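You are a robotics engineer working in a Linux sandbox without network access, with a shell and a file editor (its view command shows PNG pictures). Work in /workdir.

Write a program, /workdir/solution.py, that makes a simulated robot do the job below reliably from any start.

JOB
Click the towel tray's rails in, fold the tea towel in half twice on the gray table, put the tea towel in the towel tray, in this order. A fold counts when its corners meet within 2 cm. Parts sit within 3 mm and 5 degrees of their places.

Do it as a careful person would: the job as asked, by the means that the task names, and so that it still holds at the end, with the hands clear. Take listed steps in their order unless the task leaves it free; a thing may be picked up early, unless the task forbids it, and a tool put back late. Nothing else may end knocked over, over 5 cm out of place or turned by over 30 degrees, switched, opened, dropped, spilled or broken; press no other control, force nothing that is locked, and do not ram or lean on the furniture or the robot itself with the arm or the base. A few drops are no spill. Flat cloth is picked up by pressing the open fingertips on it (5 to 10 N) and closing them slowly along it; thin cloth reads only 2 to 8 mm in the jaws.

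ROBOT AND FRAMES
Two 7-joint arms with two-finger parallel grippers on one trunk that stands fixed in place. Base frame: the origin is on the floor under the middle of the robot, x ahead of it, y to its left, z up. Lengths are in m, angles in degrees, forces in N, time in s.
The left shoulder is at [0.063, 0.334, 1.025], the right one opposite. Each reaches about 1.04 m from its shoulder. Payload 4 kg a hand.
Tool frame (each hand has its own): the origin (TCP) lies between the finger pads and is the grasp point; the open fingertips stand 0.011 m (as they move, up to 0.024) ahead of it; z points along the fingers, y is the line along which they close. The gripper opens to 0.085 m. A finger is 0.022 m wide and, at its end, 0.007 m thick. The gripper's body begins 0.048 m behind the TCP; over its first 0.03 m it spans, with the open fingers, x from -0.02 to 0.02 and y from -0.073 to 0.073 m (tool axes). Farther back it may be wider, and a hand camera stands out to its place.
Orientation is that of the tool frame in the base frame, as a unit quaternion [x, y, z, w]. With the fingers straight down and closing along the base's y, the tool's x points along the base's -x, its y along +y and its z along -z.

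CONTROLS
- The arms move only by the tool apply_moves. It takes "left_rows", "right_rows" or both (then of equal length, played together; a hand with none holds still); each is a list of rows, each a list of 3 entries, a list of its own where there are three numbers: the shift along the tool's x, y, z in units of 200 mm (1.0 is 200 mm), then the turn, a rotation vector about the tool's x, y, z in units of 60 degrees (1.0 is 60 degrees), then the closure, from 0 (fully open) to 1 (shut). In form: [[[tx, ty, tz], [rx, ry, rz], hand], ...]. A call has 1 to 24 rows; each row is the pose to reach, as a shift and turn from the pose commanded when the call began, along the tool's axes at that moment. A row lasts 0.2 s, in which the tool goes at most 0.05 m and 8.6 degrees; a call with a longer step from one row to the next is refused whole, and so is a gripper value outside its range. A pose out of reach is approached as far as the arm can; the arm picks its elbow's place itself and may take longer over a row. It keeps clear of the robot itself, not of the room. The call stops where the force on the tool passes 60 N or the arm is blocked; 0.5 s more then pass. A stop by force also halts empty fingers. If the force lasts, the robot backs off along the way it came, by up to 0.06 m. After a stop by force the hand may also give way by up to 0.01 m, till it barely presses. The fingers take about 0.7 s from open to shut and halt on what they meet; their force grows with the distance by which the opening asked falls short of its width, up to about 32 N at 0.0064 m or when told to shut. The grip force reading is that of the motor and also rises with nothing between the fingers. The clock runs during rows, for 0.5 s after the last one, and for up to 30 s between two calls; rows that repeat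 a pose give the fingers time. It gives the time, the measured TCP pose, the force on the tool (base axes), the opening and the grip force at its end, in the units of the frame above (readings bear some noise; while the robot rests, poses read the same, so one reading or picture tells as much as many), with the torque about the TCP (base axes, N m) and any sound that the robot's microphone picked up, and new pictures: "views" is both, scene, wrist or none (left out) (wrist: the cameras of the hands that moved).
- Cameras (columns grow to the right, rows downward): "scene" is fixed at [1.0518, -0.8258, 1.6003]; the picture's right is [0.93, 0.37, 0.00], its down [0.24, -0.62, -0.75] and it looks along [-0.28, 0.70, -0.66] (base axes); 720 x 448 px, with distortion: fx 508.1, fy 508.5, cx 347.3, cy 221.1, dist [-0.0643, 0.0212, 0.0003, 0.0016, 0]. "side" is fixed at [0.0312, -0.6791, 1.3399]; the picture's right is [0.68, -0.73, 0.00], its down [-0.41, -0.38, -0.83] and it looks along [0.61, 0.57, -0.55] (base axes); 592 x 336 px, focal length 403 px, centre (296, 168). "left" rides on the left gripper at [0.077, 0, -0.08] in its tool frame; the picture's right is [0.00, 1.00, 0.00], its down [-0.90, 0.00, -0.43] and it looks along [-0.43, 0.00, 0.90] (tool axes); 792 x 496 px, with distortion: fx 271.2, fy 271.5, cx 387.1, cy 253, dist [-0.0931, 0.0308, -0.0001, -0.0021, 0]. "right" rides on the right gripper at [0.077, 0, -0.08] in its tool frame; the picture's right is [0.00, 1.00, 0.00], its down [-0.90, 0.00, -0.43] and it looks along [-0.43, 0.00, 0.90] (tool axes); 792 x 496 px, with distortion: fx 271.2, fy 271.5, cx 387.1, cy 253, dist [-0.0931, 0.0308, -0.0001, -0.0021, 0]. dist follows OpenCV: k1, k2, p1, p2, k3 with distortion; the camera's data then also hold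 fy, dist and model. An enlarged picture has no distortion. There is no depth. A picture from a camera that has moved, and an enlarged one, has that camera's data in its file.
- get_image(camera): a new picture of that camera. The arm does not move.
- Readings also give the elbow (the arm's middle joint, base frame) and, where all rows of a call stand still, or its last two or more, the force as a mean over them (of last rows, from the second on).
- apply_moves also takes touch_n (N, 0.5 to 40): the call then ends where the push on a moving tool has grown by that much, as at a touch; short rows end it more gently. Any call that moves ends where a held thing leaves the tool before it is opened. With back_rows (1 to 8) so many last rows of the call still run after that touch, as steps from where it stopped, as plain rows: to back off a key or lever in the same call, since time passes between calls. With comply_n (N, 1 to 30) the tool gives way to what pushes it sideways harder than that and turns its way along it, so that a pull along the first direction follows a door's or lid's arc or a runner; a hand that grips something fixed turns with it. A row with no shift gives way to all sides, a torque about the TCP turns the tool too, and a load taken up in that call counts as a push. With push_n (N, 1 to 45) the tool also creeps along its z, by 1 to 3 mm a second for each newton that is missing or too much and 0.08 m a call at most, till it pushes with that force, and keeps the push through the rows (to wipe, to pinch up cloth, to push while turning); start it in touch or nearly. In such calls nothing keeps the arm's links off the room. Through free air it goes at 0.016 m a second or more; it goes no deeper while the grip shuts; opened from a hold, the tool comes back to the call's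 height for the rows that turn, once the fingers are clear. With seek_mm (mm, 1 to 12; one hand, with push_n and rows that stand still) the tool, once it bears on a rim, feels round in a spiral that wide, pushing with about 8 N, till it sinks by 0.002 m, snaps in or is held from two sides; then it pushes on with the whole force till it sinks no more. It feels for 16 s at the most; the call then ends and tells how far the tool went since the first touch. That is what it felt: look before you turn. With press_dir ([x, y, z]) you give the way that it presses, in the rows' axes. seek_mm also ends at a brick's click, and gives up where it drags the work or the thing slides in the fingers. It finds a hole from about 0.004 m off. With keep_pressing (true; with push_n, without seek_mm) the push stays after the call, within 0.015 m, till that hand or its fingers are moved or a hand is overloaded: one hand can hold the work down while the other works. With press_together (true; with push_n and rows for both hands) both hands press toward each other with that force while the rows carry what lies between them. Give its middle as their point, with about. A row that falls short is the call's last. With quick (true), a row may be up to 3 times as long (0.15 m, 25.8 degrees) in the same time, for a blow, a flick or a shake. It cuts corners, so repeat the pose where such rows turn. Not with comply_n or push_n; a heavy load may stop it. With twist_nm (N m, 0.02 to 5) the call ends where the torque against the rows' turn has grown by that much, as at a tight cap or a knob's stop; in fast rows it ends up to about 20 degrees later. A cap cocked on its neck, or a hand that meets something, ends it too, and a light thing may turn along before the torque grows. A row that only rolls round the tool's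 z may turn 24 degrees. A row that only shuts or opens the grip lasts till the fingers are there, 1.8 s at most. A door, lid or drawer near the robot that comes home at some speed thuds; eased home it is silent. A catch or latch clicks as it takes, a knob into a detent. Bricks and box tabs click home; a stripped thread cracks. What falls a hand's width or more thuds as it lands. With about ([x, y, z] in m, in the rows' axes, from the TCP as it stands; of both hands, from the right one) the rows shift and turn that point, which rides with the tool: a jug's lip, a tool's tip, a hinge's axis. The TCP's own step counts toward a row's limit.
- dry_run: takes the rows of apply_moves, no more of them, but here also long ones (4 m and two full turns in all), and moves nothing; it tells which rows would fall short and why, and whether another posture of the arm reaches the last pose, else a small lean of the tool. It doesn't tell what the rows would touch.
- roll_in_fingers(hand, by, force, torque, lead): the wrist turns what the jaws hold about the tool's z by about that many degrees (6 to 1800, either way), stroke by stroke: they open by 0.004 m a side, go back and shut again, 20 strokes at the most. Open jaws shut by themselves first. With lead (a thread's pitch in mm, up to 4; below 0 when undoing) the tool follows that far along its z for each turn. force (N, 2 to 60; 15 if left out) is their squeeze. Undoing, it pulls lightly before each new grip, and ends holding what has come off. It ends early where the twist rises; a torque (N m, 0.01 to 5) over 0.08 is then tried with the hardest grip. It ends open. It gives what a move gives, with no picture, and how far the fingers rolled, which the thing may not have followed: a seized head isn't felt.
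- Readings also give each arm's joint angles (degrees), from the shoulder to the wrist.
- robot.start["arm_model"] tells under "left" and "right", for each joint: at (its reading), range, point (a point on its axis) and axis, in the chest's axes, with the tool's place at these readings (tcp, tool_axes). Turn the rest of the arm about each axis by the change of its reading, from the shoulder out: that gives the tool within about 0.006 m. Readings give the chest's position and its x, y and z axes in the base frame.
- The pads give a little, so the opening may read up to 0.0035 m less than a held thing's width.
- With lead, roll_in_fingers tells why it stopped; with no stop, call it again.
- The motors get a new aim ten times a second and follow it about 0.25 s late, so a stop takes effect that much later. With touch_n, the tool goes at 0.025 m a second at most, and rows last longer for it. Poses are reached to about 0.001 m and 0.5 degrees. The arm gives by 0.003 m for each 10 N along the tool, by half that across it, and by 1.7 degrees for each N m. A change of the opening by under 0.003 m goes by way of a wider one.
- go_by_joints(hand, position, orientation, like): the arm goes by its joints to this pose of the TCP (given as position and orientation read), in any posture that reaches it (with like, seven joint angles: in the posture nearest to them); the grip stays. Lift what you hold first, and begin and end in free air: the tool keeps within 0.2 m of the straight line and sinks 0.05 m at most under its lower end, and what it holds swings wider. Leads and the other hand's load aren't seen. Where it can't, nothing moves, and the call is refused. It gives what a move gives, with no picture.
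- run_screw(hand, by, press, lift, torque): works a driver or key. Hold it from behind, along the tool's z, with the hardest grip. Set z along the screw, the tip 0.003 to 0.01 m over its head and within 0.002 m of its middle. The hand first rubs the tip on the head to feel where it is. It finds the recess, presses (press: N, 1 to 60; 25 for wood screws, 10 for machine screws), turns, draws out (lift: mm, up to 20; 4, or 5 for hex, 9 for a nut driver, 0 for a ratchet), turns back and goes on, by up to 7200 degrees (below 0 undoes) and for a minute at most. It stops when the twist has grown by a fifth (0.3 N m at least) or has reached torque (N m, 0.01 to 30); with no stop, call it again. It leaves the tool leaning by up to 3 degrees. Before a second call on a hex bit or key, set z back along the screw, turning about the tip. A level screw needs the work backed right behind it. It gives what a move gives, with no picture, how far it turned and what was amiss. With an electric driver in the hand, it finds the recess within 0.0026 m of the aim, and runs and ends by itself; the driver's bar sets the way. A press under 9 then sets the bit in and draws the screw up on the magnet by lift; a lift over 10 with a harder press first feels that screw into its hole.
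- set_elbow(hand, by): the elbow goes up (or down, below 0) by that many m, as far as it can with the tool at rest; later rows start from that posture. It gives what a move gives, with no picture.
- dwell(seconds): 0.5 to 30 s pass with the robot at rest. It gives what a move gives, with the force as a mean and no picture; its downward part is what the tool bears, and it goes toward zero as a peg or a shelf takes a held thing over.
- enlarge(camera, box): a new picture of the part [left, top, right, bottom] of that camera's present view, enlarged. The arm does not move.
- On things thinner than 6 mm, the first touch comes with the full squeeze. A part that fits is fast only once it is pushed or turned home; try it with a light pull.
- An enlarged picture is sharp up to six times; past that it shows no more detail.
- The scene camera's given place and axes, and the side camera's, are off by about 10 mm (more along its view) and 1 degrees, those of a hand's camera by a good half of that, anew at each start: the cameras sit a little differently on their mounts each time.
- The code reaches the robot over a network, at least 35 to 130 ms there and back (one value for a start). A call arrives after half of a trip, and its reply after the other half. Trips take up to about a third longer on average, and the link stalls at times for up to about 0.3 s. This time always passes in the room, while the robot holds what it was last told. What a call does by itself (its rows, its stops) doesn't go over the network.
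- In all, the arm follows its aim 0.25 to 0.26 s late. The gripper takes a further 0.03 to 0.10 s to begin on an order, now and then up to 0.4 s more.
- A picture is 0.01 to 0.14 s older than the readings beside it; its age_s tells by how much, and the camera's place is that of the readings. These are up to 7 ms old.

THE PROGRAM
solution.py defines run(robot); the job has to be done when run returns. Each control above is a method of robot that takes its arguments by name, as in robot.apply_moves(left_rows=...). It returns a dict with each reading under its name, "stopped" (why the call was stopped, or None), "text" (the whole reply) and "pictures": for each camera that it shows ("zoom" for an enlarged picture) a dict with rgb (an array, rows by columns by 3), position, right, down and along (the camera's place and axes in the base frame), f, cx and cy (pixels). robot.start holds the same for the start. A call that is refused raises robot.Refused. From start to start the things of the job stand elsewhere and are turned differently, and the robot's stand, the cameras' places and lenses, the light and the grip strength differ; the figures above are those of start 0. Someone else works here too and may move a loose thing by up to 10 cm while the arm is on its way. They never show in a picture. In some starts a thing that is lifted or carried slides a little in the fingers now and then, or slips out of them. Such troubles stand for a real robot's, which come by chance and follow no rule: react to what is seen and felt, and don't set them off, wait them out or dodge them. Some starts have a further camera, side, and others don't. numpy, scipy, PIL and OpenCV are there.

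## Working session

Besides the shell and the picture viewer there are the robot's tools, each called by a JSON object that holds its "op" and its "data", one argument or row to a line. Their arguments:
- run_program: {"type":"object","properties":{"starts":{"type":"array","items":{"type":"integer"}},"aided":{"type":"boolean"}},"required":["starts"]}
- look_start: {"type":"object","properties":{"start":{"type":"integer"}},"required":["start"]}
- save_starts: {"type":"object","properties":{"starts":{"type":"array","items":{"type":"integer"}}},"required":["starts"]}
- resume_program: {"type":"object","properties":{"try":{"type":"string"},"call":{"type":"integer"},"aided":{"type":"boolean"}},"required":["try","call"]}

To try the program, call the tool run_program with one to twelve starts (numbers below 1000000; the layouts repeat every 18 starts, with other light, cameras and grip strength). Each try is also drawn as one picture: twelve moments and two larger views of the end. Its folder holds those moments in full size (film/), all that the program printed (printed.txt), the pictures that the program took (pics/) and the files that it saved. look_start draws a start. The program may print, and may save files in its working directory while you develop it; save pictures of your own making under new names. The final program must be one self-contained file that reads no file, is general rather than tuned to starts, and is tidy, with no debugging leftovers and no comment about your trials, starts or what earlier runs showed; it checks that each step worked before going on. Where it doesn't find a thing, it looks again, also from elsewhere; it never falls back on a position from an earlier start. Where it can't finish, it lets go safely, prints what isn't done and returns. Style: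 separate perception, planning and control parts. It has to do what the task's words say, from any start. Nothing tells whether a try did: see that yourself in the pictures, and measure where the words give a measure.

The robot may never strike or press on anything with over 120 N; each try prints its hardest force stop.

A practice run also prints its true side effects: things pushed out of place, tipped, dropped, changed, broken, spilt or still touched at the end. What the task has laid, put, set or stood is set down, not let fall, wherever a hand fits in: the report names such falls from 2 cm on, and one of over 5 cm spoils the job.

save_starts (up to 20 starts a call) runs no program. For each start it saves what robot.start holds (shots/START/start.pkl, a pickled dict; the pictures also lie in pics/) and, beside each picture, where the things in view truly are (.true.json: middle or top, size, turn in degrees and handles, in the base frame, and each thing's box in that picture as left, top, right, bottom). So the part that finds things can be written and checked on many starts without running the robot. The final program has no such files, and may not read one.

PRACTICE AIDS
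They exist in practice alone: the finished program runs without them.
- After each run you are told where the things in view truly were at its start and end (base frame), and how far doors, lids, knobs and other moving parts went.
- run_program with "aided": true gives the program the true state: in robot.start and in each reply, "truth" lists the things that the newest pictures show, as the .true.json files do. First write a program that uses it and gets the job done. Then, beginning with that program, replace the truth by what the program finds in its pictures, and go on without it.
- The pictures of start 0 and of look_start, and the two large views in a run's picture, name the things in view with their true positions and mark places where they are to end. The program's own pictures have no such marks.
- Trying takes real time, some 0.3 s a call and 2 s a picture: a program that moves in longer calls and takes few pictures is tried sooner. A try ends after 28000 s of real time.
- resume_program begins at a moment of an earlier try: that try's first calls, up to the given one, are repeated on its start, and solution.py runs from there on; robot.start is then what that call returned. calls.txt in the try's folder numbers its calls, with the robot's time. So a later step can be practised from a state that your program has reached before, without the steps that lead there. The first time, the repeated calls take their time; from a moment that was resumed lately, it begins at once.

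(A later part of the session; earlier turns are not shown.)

```bash
cd /workdir && cat src/00_head.py src/10_geom.py src/60_ctl.py src/70_bench.py src/90_run.py
```

```text
"""Assemble the towel tray, fold the tea towel twice and lay it in the tray.

The file has four parts: perception (pictures to poses), planning (poses to grasps and paths),
control (paths to robot calls) and the job itself, which checks each step before the next.
Lengths are in metres, angles in degrees and forces in newtons, in the robot's base frame.
"""
import itertools
from contextlib import suppress
from dataclasses import dataclass, replace

import cv2
import numpy as np
from scipy import ndimage
from scipy.optimize import least_squares
from scipy.spatial.transform import Rotation

# Dimensions of the things.
TABLE_Z = 0.74
RAIL_THICKNESS, RAIL_HEIGHT = 0.012, 0.034
SHORT, LONG = 0.20, 0.28
TRAY_HALF = np.array([0.16, 0.135])
TRAY_FLOOR, TRAY_RIM = 0.009, 0.015
SLOT_INSET, SLOT_WALL = 0.009, 0.0036
TOWEL = np.array([0.476, 0.336])
STRIPE = 0.011

UP = np.array([0.0, 0.0, 1.0])


def heading(angle):
    """The level unit vector that points at this angle."""
    return np.array([np.cos(np.radians(angle)), np.sin(np.radians(angle))])


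def angle_of(vector):
    return np.degrees(np.arctan2(vector[1], vector[0]))


def wrap(angle, period=360.0):
    return (angle + period / 2) % period - period / 2


def norm(vector):
    return np.linalg.norm(vector, axis=-1)


def unit(vector):
    return vector / np.maximum(norm(vector), 1e-12)[..., None]


def above(xy, height):
    """The point at this height over a place on the table."""
    return np.array([xy[0], xy[1], TABLE_Z + height])


@dataclass(frozen=True)
class Box:
    """A box: its middle and heading, half sizes, heights over the table, and how steeply it climbs ahead."""
    xy: np.ndarray
    yaw: float
    half: np.ndarray
    foot: float
    top: float
    slope: float = 0.0

    @property
    def axes(self):
        return np.array([heading(self.yaw), heading(self.yaw + 90)])

    @property
    def length(self):
        return 2 * self.half[0]

    @property
    def centre(self):
        return above(self.xy, (self.foot + self.top) / 2)

    def at(self, along, across=0.0):
        return self.xy + np.array([along, across]) @ self.axes

    def distance(self, points):
        """Signed level distance from points to the footprint."""
        excess = np.abs((np.asarray(points)[..., :2] - self.xy) @ self.axes.T) - self.half
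        return norm(np.maximum(excess, 0)) + np.minimum(excess.max(axis=-1), 0)

    def shifted(self, step):
        return replace(self, xy=self.xy + step[:2], yaw=self.yaw + step[2])


# ---------------------------------------------------------------------------------------------
# Control
# ---------------------------------------------------------------------------------------------

class Trouble(Exception):
    """A step did not work out."""


class Arms:
    """Moves the hands through poses given in the base frame, and reads their senses."""

    ROWS_PER_CALL = 24
    ROW_TURN = 8.0
    RELAXED = {"left": [30, 15, 30, 100, 0, 40, 0], "right": [0, 15, 0, 100, 0, 40, 0]}
    SIDEWAYS = {hand: [-6, 34, 1, 112, 51, -60, 59] for hand in HANDS}

    def __init__(self, robot):
        self.robot = robot
        self.reading = robot.start
        self.aim = {hand: self.pose(hand) for hand in HANDS}
        self.opening = {hand: 0.0 if self.reading[f"{hand}_gripper_force"] > 5 else self.gap(hand) for hand in HANDS}
        self.mount_error = {hand: np.zeros(6) for hand in HANDS}
        self.posture = {hand: self.RELAXED for hand in HANDS}
        self.clicks = 0

    def pose(self, hand):
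        return Pose(np.array(self.reading[f"{hand}_position"], float),
                    Rotation.from_quat(self.reading[f"{hand}_orientation"]).as_matrix())

    def gap(self, hand):
        return self.reading[f"{hand}_finger_gap"]

    def force(self, hand):
        return np.array(self.reading[f"{hand}_force"], float)

    def elbow_swing(self, hand):
        return elbow_swing(hand, self.pose(hand), np.array(self.reading[f"{hand}_elbow"], float))

    def wound_up(self, hand):
        return np.abs(np.subtract(self.reading[f"{hand}_joint angles"], self.RELAXED[hand])[::2]).max() > 30

    def _call(self, control, **arguments):
        try:
            reply = getattr(self.robot, control)(**arguments)
        except self.robot.Refused as refusal:
            raise Trouble(f"the robot refused a call ({refusal})") from refusal
        self.clicks += "snap" in reply["text"]
        return reply

    def look(self, camera, masked=True):
        picture = self._call("get_image", camera=camera)["pictures"][camera]
        if camera not in HANDS:
            return View(picture)
        return View(picture, self.gap(camera) if masked else None, self.mount_error[camera])

    def assume(self, hand, pose, posture):
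        """Go to a pose by the joints, ending as near as can be to the joint angles of a posture."""
        self.reading = self._call(
            "go_by_joints", hand=hand, position=pose.position.tolist(),
            orientation=Rotation.from_matrix(pose.axes).as_quat().tolist(), like=posture[hand])
        self.aim[hand], self.posture[hand] = self.pose(hand), posture

    def unwind(self, hand, pose):
        self.assume(hand, pose, self.RELAXED)

    def raise_elbow(self, hand):
        self.reading = self._call("set_elbow", hand=hand, by=0.2)

    def play(self, tracks, **options):
        """Run (pose, opening) rows for one or both hands. Tells whether they all ran to their end."""
        for first in range(0, len(next(iter(tracks.values()))), self.ROWS_PER_CALL):
            parts = {hand: track[first:first + self.ROWS_PER_CALL] for hand, track in tracks.items()}
            rows = {f"{hand}_rows": [self._row(hand, *step) for step in part] for hand, part in parts.items()}
            self.reading = self._call("apply_moves", **rows, **options)
            cut_short = bool(self.reading["stopped"]) or "out of reach" in self.reading["text"]
            for hand, part in parts.items():
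                self.aim[hand], self.opening[hand] = part[-1]
                if cut_short or "push_n" in options or "comply_n" in options:
                    self.aim[hand] = self._aim_under_load(hand)
            if cut_short:
                return False
        return True

    def _row(self, hand, pose, opening):
        aim = self.aim[hand]
        return [((pose.position - aim.position) @ aim.axes / 0.2).tolist(), (aim.turn_to(pose) / 60).tolist(),
                float(np.clip(1 - opening / FULL_OPENING, 0, 1))]

    def _aim_under_load(self, hand):
        """The commanded pose, told from the measured one and from how far the arm gives way."""
        pose, force = self.pose(hand), self.force(hand)
        return pose.moved(-pose.axes @ (force @ pose.axes * [1.5e-4, 1.5e-4, 3e-4])) if norm(force) > 2.5 else pose

    def try_move(self, paths, step=0.04, opening=None, rest=0, **options):
        """Lead the hands through their lists of poses in step, and hold still for `rest` rows."""
        tracks = {hand: [] for hand in paths}
        last = {hand: self.aim[hand] for hand in paths}
        for goals in zip(*paths.values()):
            count = max(max(norm(goal.position - last[hand].position) / step,
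                            norm(last[hand].turn_to(goal)) / self.ROW_TURN) for hand, goal in zip(paths, goals))
            count = max(1, int(np.ceil(count)))
            for hand, goal in zip(paths, goals):
                width = self.opening[hand] if opening is None else opening
                tracks[hand] += [(last[hand].toward(goal, (row + 1) / count), width) for row in range(count)]
                last[hand] = goal
        return self.play({hand: track + track[-1:] * rest for hand, track in tracks.items()}, **options)

    def move(self, paths, **options):
        if not self.try_move(paths, **options):
            raise Trouble(self.reading["stopped"] or "a pose was out of reach")

    def place(self, hand, *poses, **options):
        """Move one hand and take out what it misses its last pose by."""
        self.move({hand: poses}, rest=2, **options)
        for _ in range(2):
            self.aim[hand] = self.pose(hand)
            if norm(self.aim[hand].position - poses[-1].position) < 0.0004 \
                    and norm(self.aim[hand].turn_to(poses[-1])) < 0.15:
                break
            self.move({hand: poses[-1:]}, rest=1)

    def grip(self, hands, opening, rows=1, rest=0, **options):
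        """Take the fingers to this opening, spread over so many rows."""
        return self.play({hand: [(self.aim[hand], width) for width in
                                 [*np.linspace(self.opening[hand], opening, rows + 1)[1:], *[opening] * rest]]
                          for hand in hands}, **options)

    def press_along(self, tracks, force, **options):
        """Run rows while pushing down with this force."""
        down = unit(sum(-UP @ self.aim[hand].axes for hand in tracks))
        return self.play(tracks, push_n=force, press_dir=down.tolist(), **options)

    def press(self, hand, force, rows, **options):
        return self.press_along({hand: [(self.aim[hand], self.opening[hand])] * rows}, force, **options)

    def withdraw(self, goals):
        """Take empty hands out of the work. Cloth that slides off the fingers, or the other arm, may halt them once."""
        if not self.try_move({hand: [drawn_in(hand, goal)] for hand, goal in goals.items()}, step=0.02):
            apart = 0.03 * ("other arm" in self.reading["text"])
            self.move({hand: [drawn_in(hand, goal.moved([0, apart * np.sign(SHOULDER[hand][1]), 0]))]
                       for hand, goal in goals.items()}, step=0.02)

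    def rise(self, hands, height=0.05):
        self.withdraw({hand: self.aim[hand].raised(height) for hand in hands})


# ---------------------------------------------------------------------------------------------
# The job
# ---------------------------------------------------------------------------------------------

class Bench:
    """Takes the cameras round the table and keeps what they found."""

    FREE_HEIGHT = TABLE_Z + 0.11

    def __init__(self, arms):
        self.arms = arms
        self.table = None
        self.tray = None
        self.filled_seats = set()
        self.rails, self.strays = [], []
        self.missed = None
        self.cloth = np.zeros(MAP.xy.shape[:2], bool)

    def _routes(self, goals):
        """Paths over everything on the table, and the least room that they leave between the arms."""
        paths = {}
        for hand, goal in goals.items():
            start = self.arms.aim[hand]
            ends = [drawn_in(hand, pose.raised(max(0, self.FREE_HEIGHT - pose.position[2]))) for pose in (start, goal)]
            paths[hand] = [*swing(hand, *ends), goal]
        rooms = [clearance({**self.arms.aim, **dict(zip(paths, poses))}) for poses in zip(*paths.values())]
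        return paths, min(rooms[1:]) - min(0.04, clearance(self.arms.aim), rooms[-1] if len(goals) > 1 else 1)

    def mind_the_wall(self, hands):
        if "left" in hands and self.arms.elbow_swing("left") > 8:
            self.arms.raise_elbow("left")

    def travel(self, goals, opening=None, rest=0):
        """Take empty hands to their goals. An arm that would be in the way steps aside."""
        self.mind_the_wall(goals)
        paths, room = self._routes(goals)
        if room < -0.005:
            self.park(*(HANDS if len(goals) > 1 else [other_hand(*goals)]))
            paths, _ = self._routes(goals)
        self.arms.move(paths, step=0.045, opening=opening, rest=rest)

    def _stand_down(self):
        """Hands that work from the sides draw back, rise, and go home by the joints."""
        arms = self.arms
        hands = [hand for hand in HANDS if arms.posture[hand] is arms.SIDEWAYS]
        if hands:
            arms.withdraw({hand: arms.aim[hand].backed(0.045) for hand in hands})
            arms.rise(hands, 0.08)
            arms.move({hand: [sideways_pose(hand)] for hand in hands})
        for hand in hands:
            arms.unwind(hand, parking_pose(hand))

    def park(self, *hands):
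        self._stand_down()
        goals = {hand: parking_pose(hand) for hand in hands
                 if norm(self.arms.aim[hand].position - parking_pose(hand).position) > 0.02}
        if len(goals) == 1 and self._routes(goals)[1] < -0.005:
            goals = {hand: parking_pose(hand) for hand in HANDS}
        if goals:
            self.arms.move(self._routes(goals)[0], step=0.045)
        for hand, pose in goals.items():
            if self.arms.wound_up(hand):
                self.arms.unwind(hand, pose)

    def clear_hands(self):
        """Open the fingers a little and take both hands up and away, as far as that can be done."""
        for hand in HANDS:
            if self.arms.opening[hand] < 0.02:
                with suppress(Trouble):
                    self.arms.grip([hand], self.arms.gap(hand) + 0.024, rows=3)
        for hand in sorted(HANDS, key=lambda hand: -self.arms.aim[hand].position[2]):
            with suppress(Trouble):
                self.park(hand)

    def come_down(self, places, opening, height=0.007):
        """Bring the fingertips to just over their places, given as (xy, axes)."""
        poses = {hand: touching(xy, height, axes, opening) for hand, (xy, axes) in places.items()}
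        self.travel({hand: pose.raised(0.055) for hand, pose in poses.items()}, opening=opening)
        self.mind_the_wall(places)
        self.arms.move({hand: [pose.raised(0.006), pose] for hand, pose in poses.items()}, step=0.013)

    def drag(self, strokes, step=0.01, opening=0.0, height=0.007):
        """Press the fingertips on what lies at the strokes' starts and draw it along the table."""
        arms = self.arms
        self.come_down({hand: (start, axes) for hand, (start, _, axes) in strokes.items()}, opening, height)
        rows = min(18, 1 + int(max(norm(end - start) for start, end, _ in strokes.values()) / step))
        shares = [*np.zeros(5), *np.linspace(0, 1, rows + 1)]
        arms.press_along({hand: [(arms.aim[hand].moved(share * np.append(end - start, 0)), opening) for share in shares]
                          for hand, (start, end, _) in strokes.items()}, 5.5)
        arms.rise(strokes)

    def view_from(self, hand, pose):
        self.travel({hand: pose}, opening=FULL_OPENING, rest=3)
        return self.arms.look(hand)

    def prepare(self):
        """Find the tray, and learn from it how the hands' cameras sit."""
        for hand in HANDS:
            self.arms.unwind(hand, parking_pose(hand).moved([0, -0.08 if hand == "left" else 0, 0]))
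        for _ in range(3):
            if self._calibrate():
                return
        raise Trouble("the tray could not be measured")

    def _calibrate(self):
        self.park("left")
        self.locate_tray(afresh=True)
        stations = {"right": [((-0.01, 0.14), 0), ((0, 0.12), 90), ((-0.02, 0), 0), ((0, -0.1), -90), ((-0.01, -0.14), 0)],
                    "left": [((-0.02, 0.3), 0), ((-0.02, 0.08), -80), ((-0.03, 0.1), 0)]}
        for hand, offsets in stations.items():
            views = [self.view_from(hand, viewing_pose(hand, self.tray.xy + offset, 0.265, yaw=yaw))
                     for offset, yaw in offsets]
            error, tray, misfit = find_mount_error(views, self.tray, tray_known=hand == "left")
            if misfit > 0.0012 or norm(error[:3]) > 0.025:
                return False
            self.arms.mount_error[hand] = error
            if hand == "right":
                self.tray = tray
                self.park(hand)
        return True

    def locate_tray(self, afresh=False):
        """Measure the tray from above; look for it from elsewhere if it is not where it was."""
        for attempt in range(5):
            if attempt or afresh:
                sight = self.arms.look("scene") if attempt < 2 else \
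                    self.view_from("right", viewing_pose("right", np.array([0.66, 0.2 * attempt - 0.85]), 0.42))
                self.tray = find_tray(sight) or self.tray
            if self.tray is not None:
                view = self.view_from("right", viewing_pose("right", self.tray.xy - [0.01, 0], 0.28))
                rough = find_tray(view)
                if rough is not None:
                    centred = norm(rough.xy - self.tray.xy) < 0.04
                    self.tray, quality = measure_tray(view, rough, len(self.filled_seats) == 4)
                    if centred and (quality > 0.6 or afresh):
                        return view
        raise Trouble("the tray was not found")

    def locate_tray_from_left(self):
        """Measure the assembled tray while the right hand is full."""
        for offset in ([-0.02, 0.28], [0.02, 0.22]):
            view = self.view_from("left", viewing_pose("left", self.tray.xy + offset, 0.36))
            tray, quality = measure_tray(view, find_tray(view) or self.tray, railed=True)
            if quality > 0.6:
                self.tray = tray
                self.park("left")
                return
        raise Trouble("the tray was not found")

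    def survey(self):
        """Look over the whole table for the rails and the towel."""
        self.park("left")
        views = [self.locate_tray()]
        views.append(self.view_from("right", viewing_pose("right", np.array([0.68, self.tray.xy[1] + 0.2]), 0.33)))
        self.park("right")
        views += [self.view_from("left", viewing_pose("left", np.array(xy), 0.33, self.table))
                  for xy in ((0.53, 0.06), (0.68, 0.0), (0.68, 0.2), (0.68, 0.37))]
        area = self.table.area if self.table else MAP.xy[..., 0] < 0.93
        standing = find_standing_rails(views, area & (self.tray.distance(MAP.xy) > 0), self.fitted)
        self.rails = [rail for rail in standing if not (self.missed and alongside(rail, self.missed))]
        self.missed = None
        self.table = self.table or find_table(views, self.rails + [self.tray])
        self.strays = find_stray_rails(views, self.table.area, self.rails + self.fitted)
        del self.strays[max(0, 4 - len(self.rails + self.fitted)):]
        self.cloth = ndimage.binary_fill_holes(ndimage.binary_closing(
            MAP.carve(views, [ndimage.maximum_filter(view.greenness, 9) > 0.5 for view in views], [0.01]), iterations=4))

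    def measure_strays(self):
        """Look at each fallen rail from both sides, to tell how high it lies."""
        measured = []
        for rough in self.strays:
            hand = "left" if rough.xy[1] > 0 else "right"
            self.park(other_hand(hand))
            views = [self.view_from(hand, viewing_pose(hand, rough.at(0, offset) - [0.03, 0], 0.28, self.table))
                     for offset in (-0.15, -0.05, 0.05, 0.15)]
            measured.append(measure_stray_rail(views, rough, self.rails_besides(rough)))
        self.strays = [rail for rail in measured if rail is not None]
        if not self.strays:
            raise Trouble("a fallen rail could not be measured")

    @property
    def fitted(self):
        return [seats(self.tray)[index] for index in self.filled_seats]

    def rails_besides(self, rail):
        return [other for other in self.rails + self.strays + self.fitted if other is not rail]

    def forget(self, rail):
        self.rails, self.strays = ([other for other in rails if other is not rail] for rails in (self.rails, self.strays))

    def heights(self):
        """How high things stand on the map."""
        heights = np.where(self.cloth, 0.06, 0.0)
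        for box in tray_solid(self.tray) + self.rails_besides(None):
            heights = np.maximum(heights, box.top * (box.distance(MAP.xy) < 0))
        return heights


def run(robot):
    bench = Bench(Arms(robot))
    left_to_do = "the rails are not all clicked in, and the towel is neither folded nor in the tray"
    try:
        bench.prepare()
        TrayAssembly(bench).run()
        left_to_do = "the rails are in, but the towel does not lie folded twice in the tray"
        TowelFolding(bench).run()
        print("Done: the rails are clicked in and the towel lies in the tray, folded twice.")
    except Trouble as trouble:
        print(f"Not done: {left_to_do} ({trouble}).")
    bench.clear_hands()
```

```bash
cd /workdir && cat src/42_plan_towel.py src/24_towel.py
```

```text
def tip_length(opening):
    """How far the fingertips stand ahead of the TCP."""
    return TIP - 0.013 * (opening / FULL_OPENING) ** 2.3


def touching(xy, height, axes, opening=0.0):
    """The pose that has the lowest edge of the fingertips at this height over a place."""
    edge = -np.clip(8 * axes[2, 0], -1, 1) * FINGER_HALF_WIDTH
    return Pose(above(xy, height) - axes @ [edge, 0, tip_length(opening)], axes)


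def on_lower_pad(shut, opening):
    """The pose of an opened hand whose lower fingertip is where it would be in this pose with the fingers shut."""
    return Pose(shut.point([0, np.sign(shut.axes[2, 1]) * opening / 2, TIP - tip_length(opening)]), shut.axes)


def overhead_pose(hand, xy, height, yaw=0.0):
    """A pose whose camera sees the table all round a place, with the fingers out of the way."""
    for shortfall in np.arange(0, 0.4, 0.01):
        pose = camera_over(xy - [shortfall, 0], height, turning([0, -np.degrees(shortfall / height), 0]) @ hand_axes(yaw, 4))
        if within_reach(hand, pose, 0.015):
            break
    return pose


def rectangle(middle, size):
    """Corners of a rectangle with its first side along y, in the order of a sheet's."""
    return middle + np.array([[-1, 1], [-1, -1], [1, -1], [1, 1]]) * size[::-1] / 2


STRIP, PACKET = TOWEL * [1, 0.5], TOWEL[::-1] / 2
PLEAT, OVERHANG = 0.045, 0.025


def towel_lane(tray):
    """The y at which the towel is worked on: between the arms, and clear of the tray."""
    return max(0.02, tray.xy[1] + TRAY_HALF[1] + 0.055 + TOWEL[0] / 2)


def strip_lane(tray, table):
    """The y at which the strip is folded. The left elbow then needs room from the wall and what is fixed to it."""
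    return np.clip(table.wall - 0.56, tray.xy[1] + 0.36, tray.xy[1] + 0.39)


FAR_EDGE = (3, 2)
EDGES = ((0, 1), FAR_EDGE, (1, 2), (0, 3))
DIAGONALS = ((0, 2), (1, 3))


def slack(sheet, goal):
    """By how much each edge and diagonal of the sheet is shorter than that of the goal."""
    return {pair: norm(goal[pair[0]] - goal[pair[1]]) - sheet.span(*pair) for pair in EDGES + DIAGONALS}


def lies_flat(sheet, size, tolerance):
    """Whether the sheet is a smooth rectangle of this size."""
    short = slack(sheet, rectangle(sheet.middle, size))
    return (max(abs(short[pair]) for pair in EDGES) < tolerance and sheet.raggedness() < tolerance + 0.003
            and abs(short[DIAGONALS[0]] - short[DIAGONALS[1]]) < 2.5 * tolerance)


class Spreading:
    """Chooses the pairs of strokes, each (start, end), that smooth the towel out onto a goal."""

    def __init__(self, goal, first_pair=None):
        self.goal, self.first_pair = goal, first_pair
        self.pulled, self.stretched = [], set()

    def done(self, sheet, tolerance):
        return lies_flat(sheet, TOWEL, tolerance) and norm(sheet.corners - self.goal).max() < 0.03

    def stuck(self, sheet):
        """Whether more strokes are of no use. An edge that stays short when pulled has an end turned over."""
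        short = slack(sheet, self.goal)
        shortest = max(EDGES, key=short.get)
        return len(self.pulled) > 7 or (shortest in self.stretched and short[shortest] > 0.016)

    def next_strokes(self, sheet):
        """Pull the two corners that need it most. Pairs just pulled wait for the others."""
        short, off = slack(sheet, self.goal), norm(sheet.corners - self.goal)
        need = {pair: short[pair] * (1 if pair in EDGES else 0.4) + 0.15 * off[list(pair)].sum() + 0.003 for pair in short}
        for age, pair in enumerate(reversed(self.pulled[-3:])):
            need[pair] *= 0.25 * (age + 1)
        return self._pull(sheet, self.first_pair if self.first_pair and not self.pulled else max(need, key=need.get))

    def _pull(self, sheet, pair):
        """Draw two corners apart, a little beyond their goals."""
        goal, strokes = self.goal, []
        self.pulled.append(pair)
        if sheet.area > 0.8 * TOWEL.prod():
            self.stretched.add(pair)
        for corner, other in (pair, pair[::-1]):
            start = sheet.inside(sheet.corners[corner], 0.016 if sheet.area > 0.4 * TOWEL.prod() else 0.012)
            inward = unit(unit(goal[corner - 1] - goal[corner]) + unit(goal[corner - 3] - goal[corner]))
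            end = goal[corner] + inward * norm(start - sheet.corners[corner]) + 0.004 * unit(goal[corner] - goal[other])
            strokes.append((start, end))
        return strokes


def stroke_attitudes(hand, stroke, table):
    """The attitudes, each as (cost, lean, axes), in which this hand can draw its fingertips along a stroke."""
    outward = angle_of(np.mean(stroke, axis=0) - SHOULDER[hand][:2])
    for turn, lean in itertools.product((0, -25, 25), range(4, 53, 6)):
        axes = hand_axes(outward + turn, lean)
        poses = [touching(xy, height, axes) for xy in stroke for height in (0, 0.08)]
        if all(usable(hand, pose, table, spare=0.008) for pose in poses):
            crowding = max(0, max(elbow_at(hand, pose, 30)[1] for pose in poses) + 0.06 - table.wall)
            yield lean + 0.2 * abs(turn) + 1000 * crowding, lean, axes


def share_strokes(strokes, table):
    """Give each hand one of two strokes, as (start, end, axes), so that the arms keep clear of each other."""
    plans = []
    for order in (strokes, strokes[::-1]):
        options = [list(stroke_attitudes(hand, stroke, table)) for hand, stroke in zip(HANDS, order)]
        for (left_cost, left_lean, left), (right_cost, right_lean, right) in itertools.product(*options):
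            plans.append((left_cost + right_cost + 2 * max(0, abs(left_lean - right_lean) - 12),
                          {"left": (*order[0], left), "right": (*order[1], right)}))
    for _, plan in sorted(plans, key=lambda entry: entry[0]):
        if all(clearance({hand: touching(start + share * (end - start), 0, axes)
                          for hand, (start, end, axes) in plan.items()}) > 0.03 for share in (0, 0.5, 1)):
            return plan
    return None


class Hanger:
    """Hands that hold the towel's top edge and move as one body."""

    def __init__(self, poses, middle, yaw):
        self.poses, self.middle, self.yaw = poses, middle, yaw

    def at(self, x, y, height, yaw, pitch):
        """The poses with the held edge here, and the fingers tipped forward by `pitch` or as far as reach demands."""
        for angle in np.arange(pitch, pitch + 60, 2):
            turn = turning(-angle * np.append(heading(yaw), 0)) @ turning((yaw - self.yaw) * UP)
            poses = {hand: Pose(above((x, y), height) + turn @ (pose.position - self.middle), turn @ pose.axes)
                     for hand, pose in self.poses.items()}
            if all(within_reach(hand, pose, 0.012) for hand, pose in poses.items()):
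                break
        return poses

    def through(self, stations):
        """Paths through stations (x, y, height, yaw, pitch), starting from the first."""
        stations = np.array(stations, float)
        steps = [self.at(*(start + share * (end - start))) for start, end in zip(stations, stations[1:])
                 for share in np.linspace(0, 1, 2 + int(norm((end - start)[:3]) / 0.06))[1:]]
        return {hand: [step[hand] for step in steps] for hand in self.poses}


def way_up(hanger, station):
    """Stations that lift the towel straight off the table and take it to a station."""
    x, y, z = hanger.middle
    return [(x, y, z - TABLE_Z, hanger.yaw, 0), (x, y, station[2] + 0.015, hanger.yaw, 0), station]


def way_back_over_edge(edge, y):
    """Stations that lay the hanging towel down toward the robot, till its held edge is off the table."""
    drop = TOWEL[1] - PLEAT
    return [(edge + ahead, y, height, 90, 0)
            for ahead, height in ((drop + 0.055, drop + 0.025), (drop - 0.025, drop - 0.025), (0.015, 0.015), (-0.012, 0.012))]


def way_ahead_over_edge(edge, y):
    """Stations that draw two hanging layers onto the table. Its edge wipes their corners flat."""
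    drop = (TOWEL[1] - PLEAT) / 2 + 0.01
    return [(edge + ahead, y, height, 90, 0)
            for ahead, height in ((-0.055, drop + 0.015), (-0.055, drop - 0.06), (0.05, drop - 0.06), (drop + 0.05, 0.008))]


def strip_holds(middle, yaw):
    """Where and how the fingertips bear on the strip, so that the arms stay apart as they turn it straight ahead."""
    return {"left": (middle + 0.145 * heading(yaw), hand_axes(yaw - 30, 35)),
            "right": (middle - 0.175 * heading(yaw), hand_axes(yaw - 45, 12, yaw + 45))}


def jaws_at_corners(y, table):
    """Both hands as shelves for the corners of the strip's overhanging end, and the stations that lead there.

    They pass in front of the end and come up from below, since it droops.
    """
    x = table.front - 0.015
    hanger = Hanger({hand: Pose(above((x, y + aside), 0), hand_axes(yaw, 60)).backed(TIP)
                     for hand, aside, yaw in (("left", 0.056, -90), ("right", -0.044, 90))}, above((x, y), 0), 90)
    return hanger, [(x + ahead, y, height, 90, 82)
                    for ahead, height in ((-0.01, 0.14), (-0.025, 0.06), (-0.03, -0.035), (0, -0.035), (-0.012, -0.004), (0, -0.001))]


def way_up_from_edge(start):
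    """Stations that raise the strip's end, and draw half of the strip up with it."""
    x, y = start[:2]
    return [start, *((x + ahead, y, height, 90, pitch) for ahead, height, pitch in (
        (-0.015, 0.04, 55), (-0.035, 0.1, 20), (-0.064, 0.17, 0), (-0.044, 0.235, 0), (0.036, 0.235, 0)))]


def way_onto_end(x, y, bite):
    """Stations that lay the end that reaches this far into the jaws on the other one. The last one brushes it flat."""
    return [(x - bite + ahead, y, height, 90, 0) for ahead, height in ((-0.09, 0.08), (-0.011, 0.025), (0.035, 0.025))]


def jaws_at_edge(y, table):
    """The right hand as a shelf at the table's front edge, and the stations that lead there.

    It comes in aslant, since straight on its wrist would meet the trunk.
    """
    x = table.front - 0.014
    hanger = Hanger({"right": Pose(above((x, y + 0.011), 0), hand_axes(90, 45)).backed(TIP)}, above((x, y), 0), 90)
    return hanger, [(x + 0.03, y, 0.12, 90, 15), (x - 0.02, y, 0.06, 90, 55), (x - 0.01, y, 0.01, 90, 97),
                    (x, y, -0.003, 90, 97)]


def way_off_edge(start, goal_y):
    """Stations that draw the folded towel off the table's edge and carry it along in front of the table."""
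    x, y = start[:2]
    return [start, (x - 0.015, y, 0.04, 90, 65), (x - 0.03, y, 0.14, 90, 25), (x - 0.035, y, 0.25, 90, 0),
            (x - 0.035, goal_y, 0.25, 90, 0)]


def way_into_tray(tray, table):
    """Stations that draw the folded towel up over the table's edge and the near rail into the tray."""
    edge = table.front - tray.xy[0]
    return [(*tray.at(along), height, 90 + tray.yaw, 0) for along, height in (
        (edge - 0.05, 0.25), (edge - 0.05, 0.11), (-0.13, 0.11), (-0.06, 0.07), (0.02, 0.03), (0.08, 0.024))]


def closed(cells, radius):
    """The cells with all gaps narrower than twice the radius filled."""
    return ndimage.distance_transform_edt(ndimage.distance_transform_edt(~cells) < radius / MAP.cell) >= radius / MAP.cell


def green_cells(view, height):
    """The map cells that show the towel's green checks, and all that the view shows."""
    green, seen = view.sample(view.greenness, MAP.level(height))
    return ndimage.binary_opening((green > 0.55) & seen), seen


def towel_cells(view, height, checks, seen):
    """The map cells that the towel covers, its pale stripes included."""
    level = MAP.level(height)
    if not checks.any():
        return checks
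    away = ndimage.distance_transform_edt(~checks) * MAP.cell
    plain = seen & ~ndimage.binary_dilation(view.sample(view.light_wood | view.dark_wood, level)[0] > 0.5, iterations=2)
    red, green, blue = cv2.split(view.sample(cv2.GaussianBlur(view.colour, (0, 0), 0.7), level)[0])
    bare = (plain & (away > 1.3 * STRIPE) & (green > 0.5)).astype(float)

    def excess(values):
        return values - ndimage.gaussian_filter(values * bare, 4) / (ndimage.gaussian_filter(bare, 4) + 1e-6)

    paleness = excess((2 * green - red - blue) / (green + 0.1)) / 0.12 + np.clip(excess(green) - 0.1, 0, 1) / 0.2
    cells = closed(checks | ndimage.binary_opening(plain & (away < 1.25 * STRIPE) & (paleness > 0.55)), STRIPE)
    return ndimage.binary_fill_holes(largest_patch(cells))


def polygon_area(points):
    x, y = np.moveaxis(np.asarray(points), -1, 0)
    return (x * np.roll(y, -1, -1) - y * np.roll(x, -1, -1)).sum(axis=-1) / 2


class Sheet:
    """The towel as seen from above. Its corners run anticlockwise: near left, near right, far right, far left."""

    def __init__(self, cells, checks):
        self.cells, self.checks = cells, checks
        self.area = cells.sum() * MAP.cell ** 2
        self.middle = MAP.xy[cells].mean(axis=0)
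        self.depth = ndimage.distance_transform_edt(cells) * MAP.cell
        contours, _ = cv2.findContours(cells.astype(np.uint8), cv2.RETR_EXTERNAL, cv2.CHAIN_APPROX_NONE)
        outline = MAP.corner + MAP.cell * max(contours, key=len)[:, 0, ::-1]
        self.outline = outline if polygon_area(outline) > 0 else outline[::-1]
        self.corners = np.array([self._sharpened(index) for index in self._widest_four()])
        self.facing(0)

    def facing(self, yaw):
        """Count the corners as seen when looking this way."""
        ahead, left = heading(yaw), heading(yaw + 90)
        self.corners = max((np.roll(self.corners, turn, 0) for turn in range(4)),
                           key=lambda c: (c[0] - c[1] + c[3] - c[2]) @ left + (c[2] - c[1] + c[3] - c[0]) @ ahead)
        return self

    def _widest_four(self):
        """The four points of the outline that span the most area."""
        hull = np.sort(cv2.convexHull((self.outline * 1000).astype(np.float32), returnPoints=False).ravel())
        fours = np.array(list(itertools.combinations(hull[::1 + len(hull) // 50], 4)))
        return fours[np.argmax(polygon_area(self.outline[fours]))]

    def _sharpened(self, index):
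        """Where the edges on either side of a blunt corner meet, if they are straight."""
        lines = []
        for side in (-1, 1):
            edge = self.outline.take(index + side * np.arange(6, 30), axis=0, mode="wrap")
            normal = np.linalg.svd(edge - edge.mean(axis=0))[2][1]
            normal *= np.sign(normal @ (edge.mean(axis=0) - self.middle))
            lines.append([*normal, normal @ edge.mean(axis=0) + MAP.cell / 2])
        meeting = np.linalg.lstsq(np.array(lines)[:, :2], np.array(lines)[:, 2], rcond=None)[0]
        return meeting if norm(meeting - self.outline[index]) < 0.012 else self.outline[index]

    @property
    def yaw(self):
        return angle_of(self.corners[2:].sum(axis=0) - self.corners[:2].sum(axis=0))

    def between(self, first, second):
        return (self.corners[first] + self.corners[second]) / 2

    def span(self, first, second):
        return norm(self.corners[first] - self.corners[second])

    def side(self, first, second):
        """The middle of the outline between two corners, whatever the corners themselves do."""
        away = norm(self.outline - self.between(first, second))
        return np.median(self.outline[away < away.min() + 0.3 * self.span(first, second)], axis=0)

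    def raggedness(self):
        """How far the outline strays from the straight sides between the corners."""
        sides = (self.corners * 1000).astype(np.float32)
        return max(abs(cv2.pointPolygonTest(sides, tuple(point * 1000), True)) for point in self.outline) / 1000

    def inside(self, point, depth):
        """The place nearest to a point that lies at least this far within the outline."""
        places = MAP.xy[self.depth >= min(depth, self.depth.max())]
        return places[np.argmin(norm(places - point))]

    def matches(self, view):
        """Whether a close view shows the checks where they were."""
        checks, seen = green_cells(view, 0.002)
        near = seen & (norm(MAP.xy - view.origin[:2]) < 0.12) & ndimage.maximum_filter(self.cells | checks, 9)
        log('match',near.sum(),np.mean((checks == self.checks)[near]))
        return near.any() and np.mean((checks == self.checks)[near]) > 0.78


def find_towel(view, height=0.002, beyond=0.0):
    """The towel at this height over the table, or the part of it that lies beyond some x."""
    checks, seen = green_cells(view, height)
    cells = towel_cells(view, height, checks & (MAP.xy[..., 0] > beyond), seen)
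    return Sheet(cells, checks) if cells.sum() * MAP.cell ** 2 > 0.008 else None
```

```bash
cd /workdir && cat dev/fk.py; python dev/fk.py L 080_start9 | tail -28
```

```text
import sys; sys.path.insert(0,'/workdir/dev')
from lib import *
import re
S=pickle.load(open('/workdir/shots/0/start.pkl','rb'))
def fk(h,q):
    m=S['arm_model'][h]; P=np.array(m['point']+[m['tcp']]); A=np.array(m['axis']+m['tool_axes'])
    for i in range(7):
        R=turning(unit(A[i])*(q[i]-m['at'][i])); P[i+1:]=P[i]+(P[i+1:]-P[i])@R.T; A[i+1:]=A[i+1:]@R.T
    return P+[0,0,1.025],A
def swiv(P):
    s,e,w=P[1],P[3],P[5]; n=unit(w-s); up=unit(UP-n*n[2]); left=np.cross(up,n)
    return np.degrees(np.arctan2((e-s)@left,(e-s)@up))
if __name__=='__main__':
  for r in sys.argv[2:]:
    for l in open(f'/workdir/runs/{r}/log.txt'):
        for k,p,j in re.findall(r'([LR]) (\[[^]]*\]) F\S+ g\S+ J(\[[^]]*\])',l):
            if k==sys.argv[1]:
                P,A=fk({'L':'left','R':'right'}[k],eval(j)); print(r[:3],l.split()[0],np.round(eval(p),2),j,'elb',P[3].round(2),'wr',P[5].round(2),int(swiv(P)))
def ik(h,pose,sw=0,q0=(0,30,0,100,0,40,0)):
    def res(q):
        P,A=fk(h,q); return np.r_[(P[7]-pose.position)*300,Rotation.from_matrix(A[7:]@pose.axes).as_rotvec(degrees=True),swiv(P)-sw]
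    s=least_squares(res,np.array(q0,float)); P,_=fk(h,s.x); return np.round(wrap(s.x)),round(s.cost,1),P[3].round(2),P[5].round(2)
def track(h,q,poses,w=1.0,gain=0.0,home=None):
    q=np.array(q,float); out=[]
    for p in poses:
        for _ in range(60):
            P,A=fk(h,q); e=np.r_[p.position-P[7],Rotation.from_matrix(p.axes@A[7:]).as_rotvec()]
            if norm(e)<1e-4: break
            J=np.array([np.r_[np.cross(A[i],P[7]-P[i]),A[i]] for i in range(7)]).T
            d=np.linalg.pinv(J)@e; q+=np.degrees(d*min(1,0.05/np.abs(d).max()))
        out.append(q.copy())
    return out
def fine(start,poses,step=0.02):
    out=[]
    for p in poses:
        n=int(max(norm(p.position-start.position)/step,norm(start.turn_to(p))/5))+1
        out+=[start.toward(p,(i+1)/n) for i in range(n)]; start=p
    return out
def pose_of(h,q):
    P,A=fk(h,q); return Pose(P[7],Rotation.from_matrix(A[7:].T).as_matrix())
def two_jaws(x,y,skew=55,half=0.058,flip=False):
    return Hanger({hand:Pose(above((x,y+s*half),0),hand_axes(-s*90,skew)).backed(TIP) for hand,s in (('left',1),('right',-1))},above((x,y),0),90)
080 74 [0.72 0.24 0.83] [4,60,-7,47,6,72,79] elb [0.42 0.31 1.24] wr [0.72 0.25 1.15] 7
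080 75 [0.57 0.02 0.98] [38,40,14,60,-7,76,-26] elb [0.28 0.17 1.35] wr [0.55 0.03 1.3 ] -8
080 77 [0.63 0.16 0.83] [54,58,42,77,0,52,-89] elb [0.28 0.04 1.24] wr [0.55 0.01 1.09] -34
080 78 [0.63 0.16 0.77] [54,64,41,77,-1,48,-91] elb [0.29 0.03 1.21] wr [0.55 0.01 1.03] -35
080 79 [0.63 0.16 0.77] [53,64,41,76,-1,47,-91] elb [0.29 0.03 1.21] wr [0.55 0.01 1.03] -35
080 80 [0.79 0.04 0.77] [37,65,18,60,10,26,-47] elb [0.37 0.1  1.2 ] wr [0.62 0.01 1.03] -15
080 81 [ 0.85 -0.09  0.77] [25,80,-10,23,10,41,0] elb [0.44 0.16 1.1 ] wr [0.7  0.01 1.03] 12
080 82 [ 0.85 -0.09  0.82] [25,77,-10,22,10,46,0] elb [0.43 0.16 1.12] wr [0.7  0.01 1.07] 12
080 83 [ 0.85 -0.09  0.82] [25,77,-10,22,10,46,0] elb [0.43 0.16 1.12] wr [0.7  0.01 1.07] 12
080 84 [ 0.65 -0.02  1.01] [25,50,-20,36,16,85,53] elb [0.35 0.2  1.3 ] wr [0.6  0.01 1.33] 18
080 86 [0.58 0.33 1.04] [-1,13,-1,98,0,43,0] elb [0.15 0.34 1.44] wr [0.45 0.33 1.32] 0
080 87 [0.58 0.33 1.04] [19,13,24,98,-9,44,9] elb [0.15 0.3  1.43] wr [0.45 0.33 1.33] -6
080 88 [0.72 0.2  1.08] [-6,33,0,111,51,-59,58] elb [0.29 0.36 1.38] wr [0.47 0.37 1.12] 0
080 90 [ 0.46 -0.01  0.88] [10,68,-8,136,46,-98,106] elb [0.44 0.27 1.18] wr [0.31 0.25 0.9 ] 9
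080 91 [ 0.48 -0.02  0.77] [5,85,-11,122,51,-95,112] elb [0.48 0.3  1.06] wr [0.33 0.25 0.79] 16
080 92 [ 0.47 -0.01  0.74] [5,89,-10,120,52,-96,113] elb [0.48 0.3  1.03] wr [0.32 0.26 0.76] 15
080 94 [ 0.47 -0.01  0.99] [-14,36,-35,109,115,-42,-52] elb [0.3  0.4  1.37] wr [0.47 0.26 1.14] 21
080 95 [ 0.52 -0.01  0.99] [-11,40,-32,99,121,-46,-59] elb [0.32 0.39 1.35] wr [0.52 0.25 1.14] 21
080 98 [0.74 0.01 0.78] [0,82,-18,40,133,-65,-68] elb [0.48 0.34 1.09] wr [0.74 0.27 0.93] 19
080 99 [0.74 0.01 0.78] [0,81,-18,40,133,-65,-68] elb [0.48 0.34 1.09] wr [0.74 0.27 0.94] 19
080 100 [0.79 0.01 0.78] [0,86,-17,29,132,-65,-64] elb [0.48 0.34 1.06] wr [0.76 0.29 0.93] 19
080 101 [0.78 0.04 0.8 ] [-3,82,-19,35,134,-65,-62] elb [0.48 0.36 1.09] wr [0.76 0.31 0.95] 20
080 102 [0.78 0.04 0.88] [-3,74,-17,37,133,-68,-67] elb [0.46 0.36 1.14] wr [0.76 0.31 1.04] 18
080 103 [0.76 0.1  0.95] [-17,55,-32,76,125,-35,-29] elb [0.39 0.44 1.27] wr [0.63 0.34 1.1 ] 26
080 104 [0.75 0.09 0.95] [-17,54,-32,77,125,-36,-29] elb [0.38 0.44 1.28] wr [0.63 0.34 1.11] 26
080 105 [0.74 0.09 0.96] [-17,53,-31,78,125,-38,-29] elb [0.38 0.43 1.28] wr [0.63 0.34 1.11] 25
080 106 [0.73 0.09 0.96] [-17,53,-31,79,125,-39,-29] elb [0.38 0.43 1.28] wr [0.62 0.34 1.11] 25
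080 107 [0.72 0.09 0.96] [-17,52,-30,79,125,-41,-29] elb [0.37 0.43 1.29] wr [0.62 0.34 1.12] 24
```

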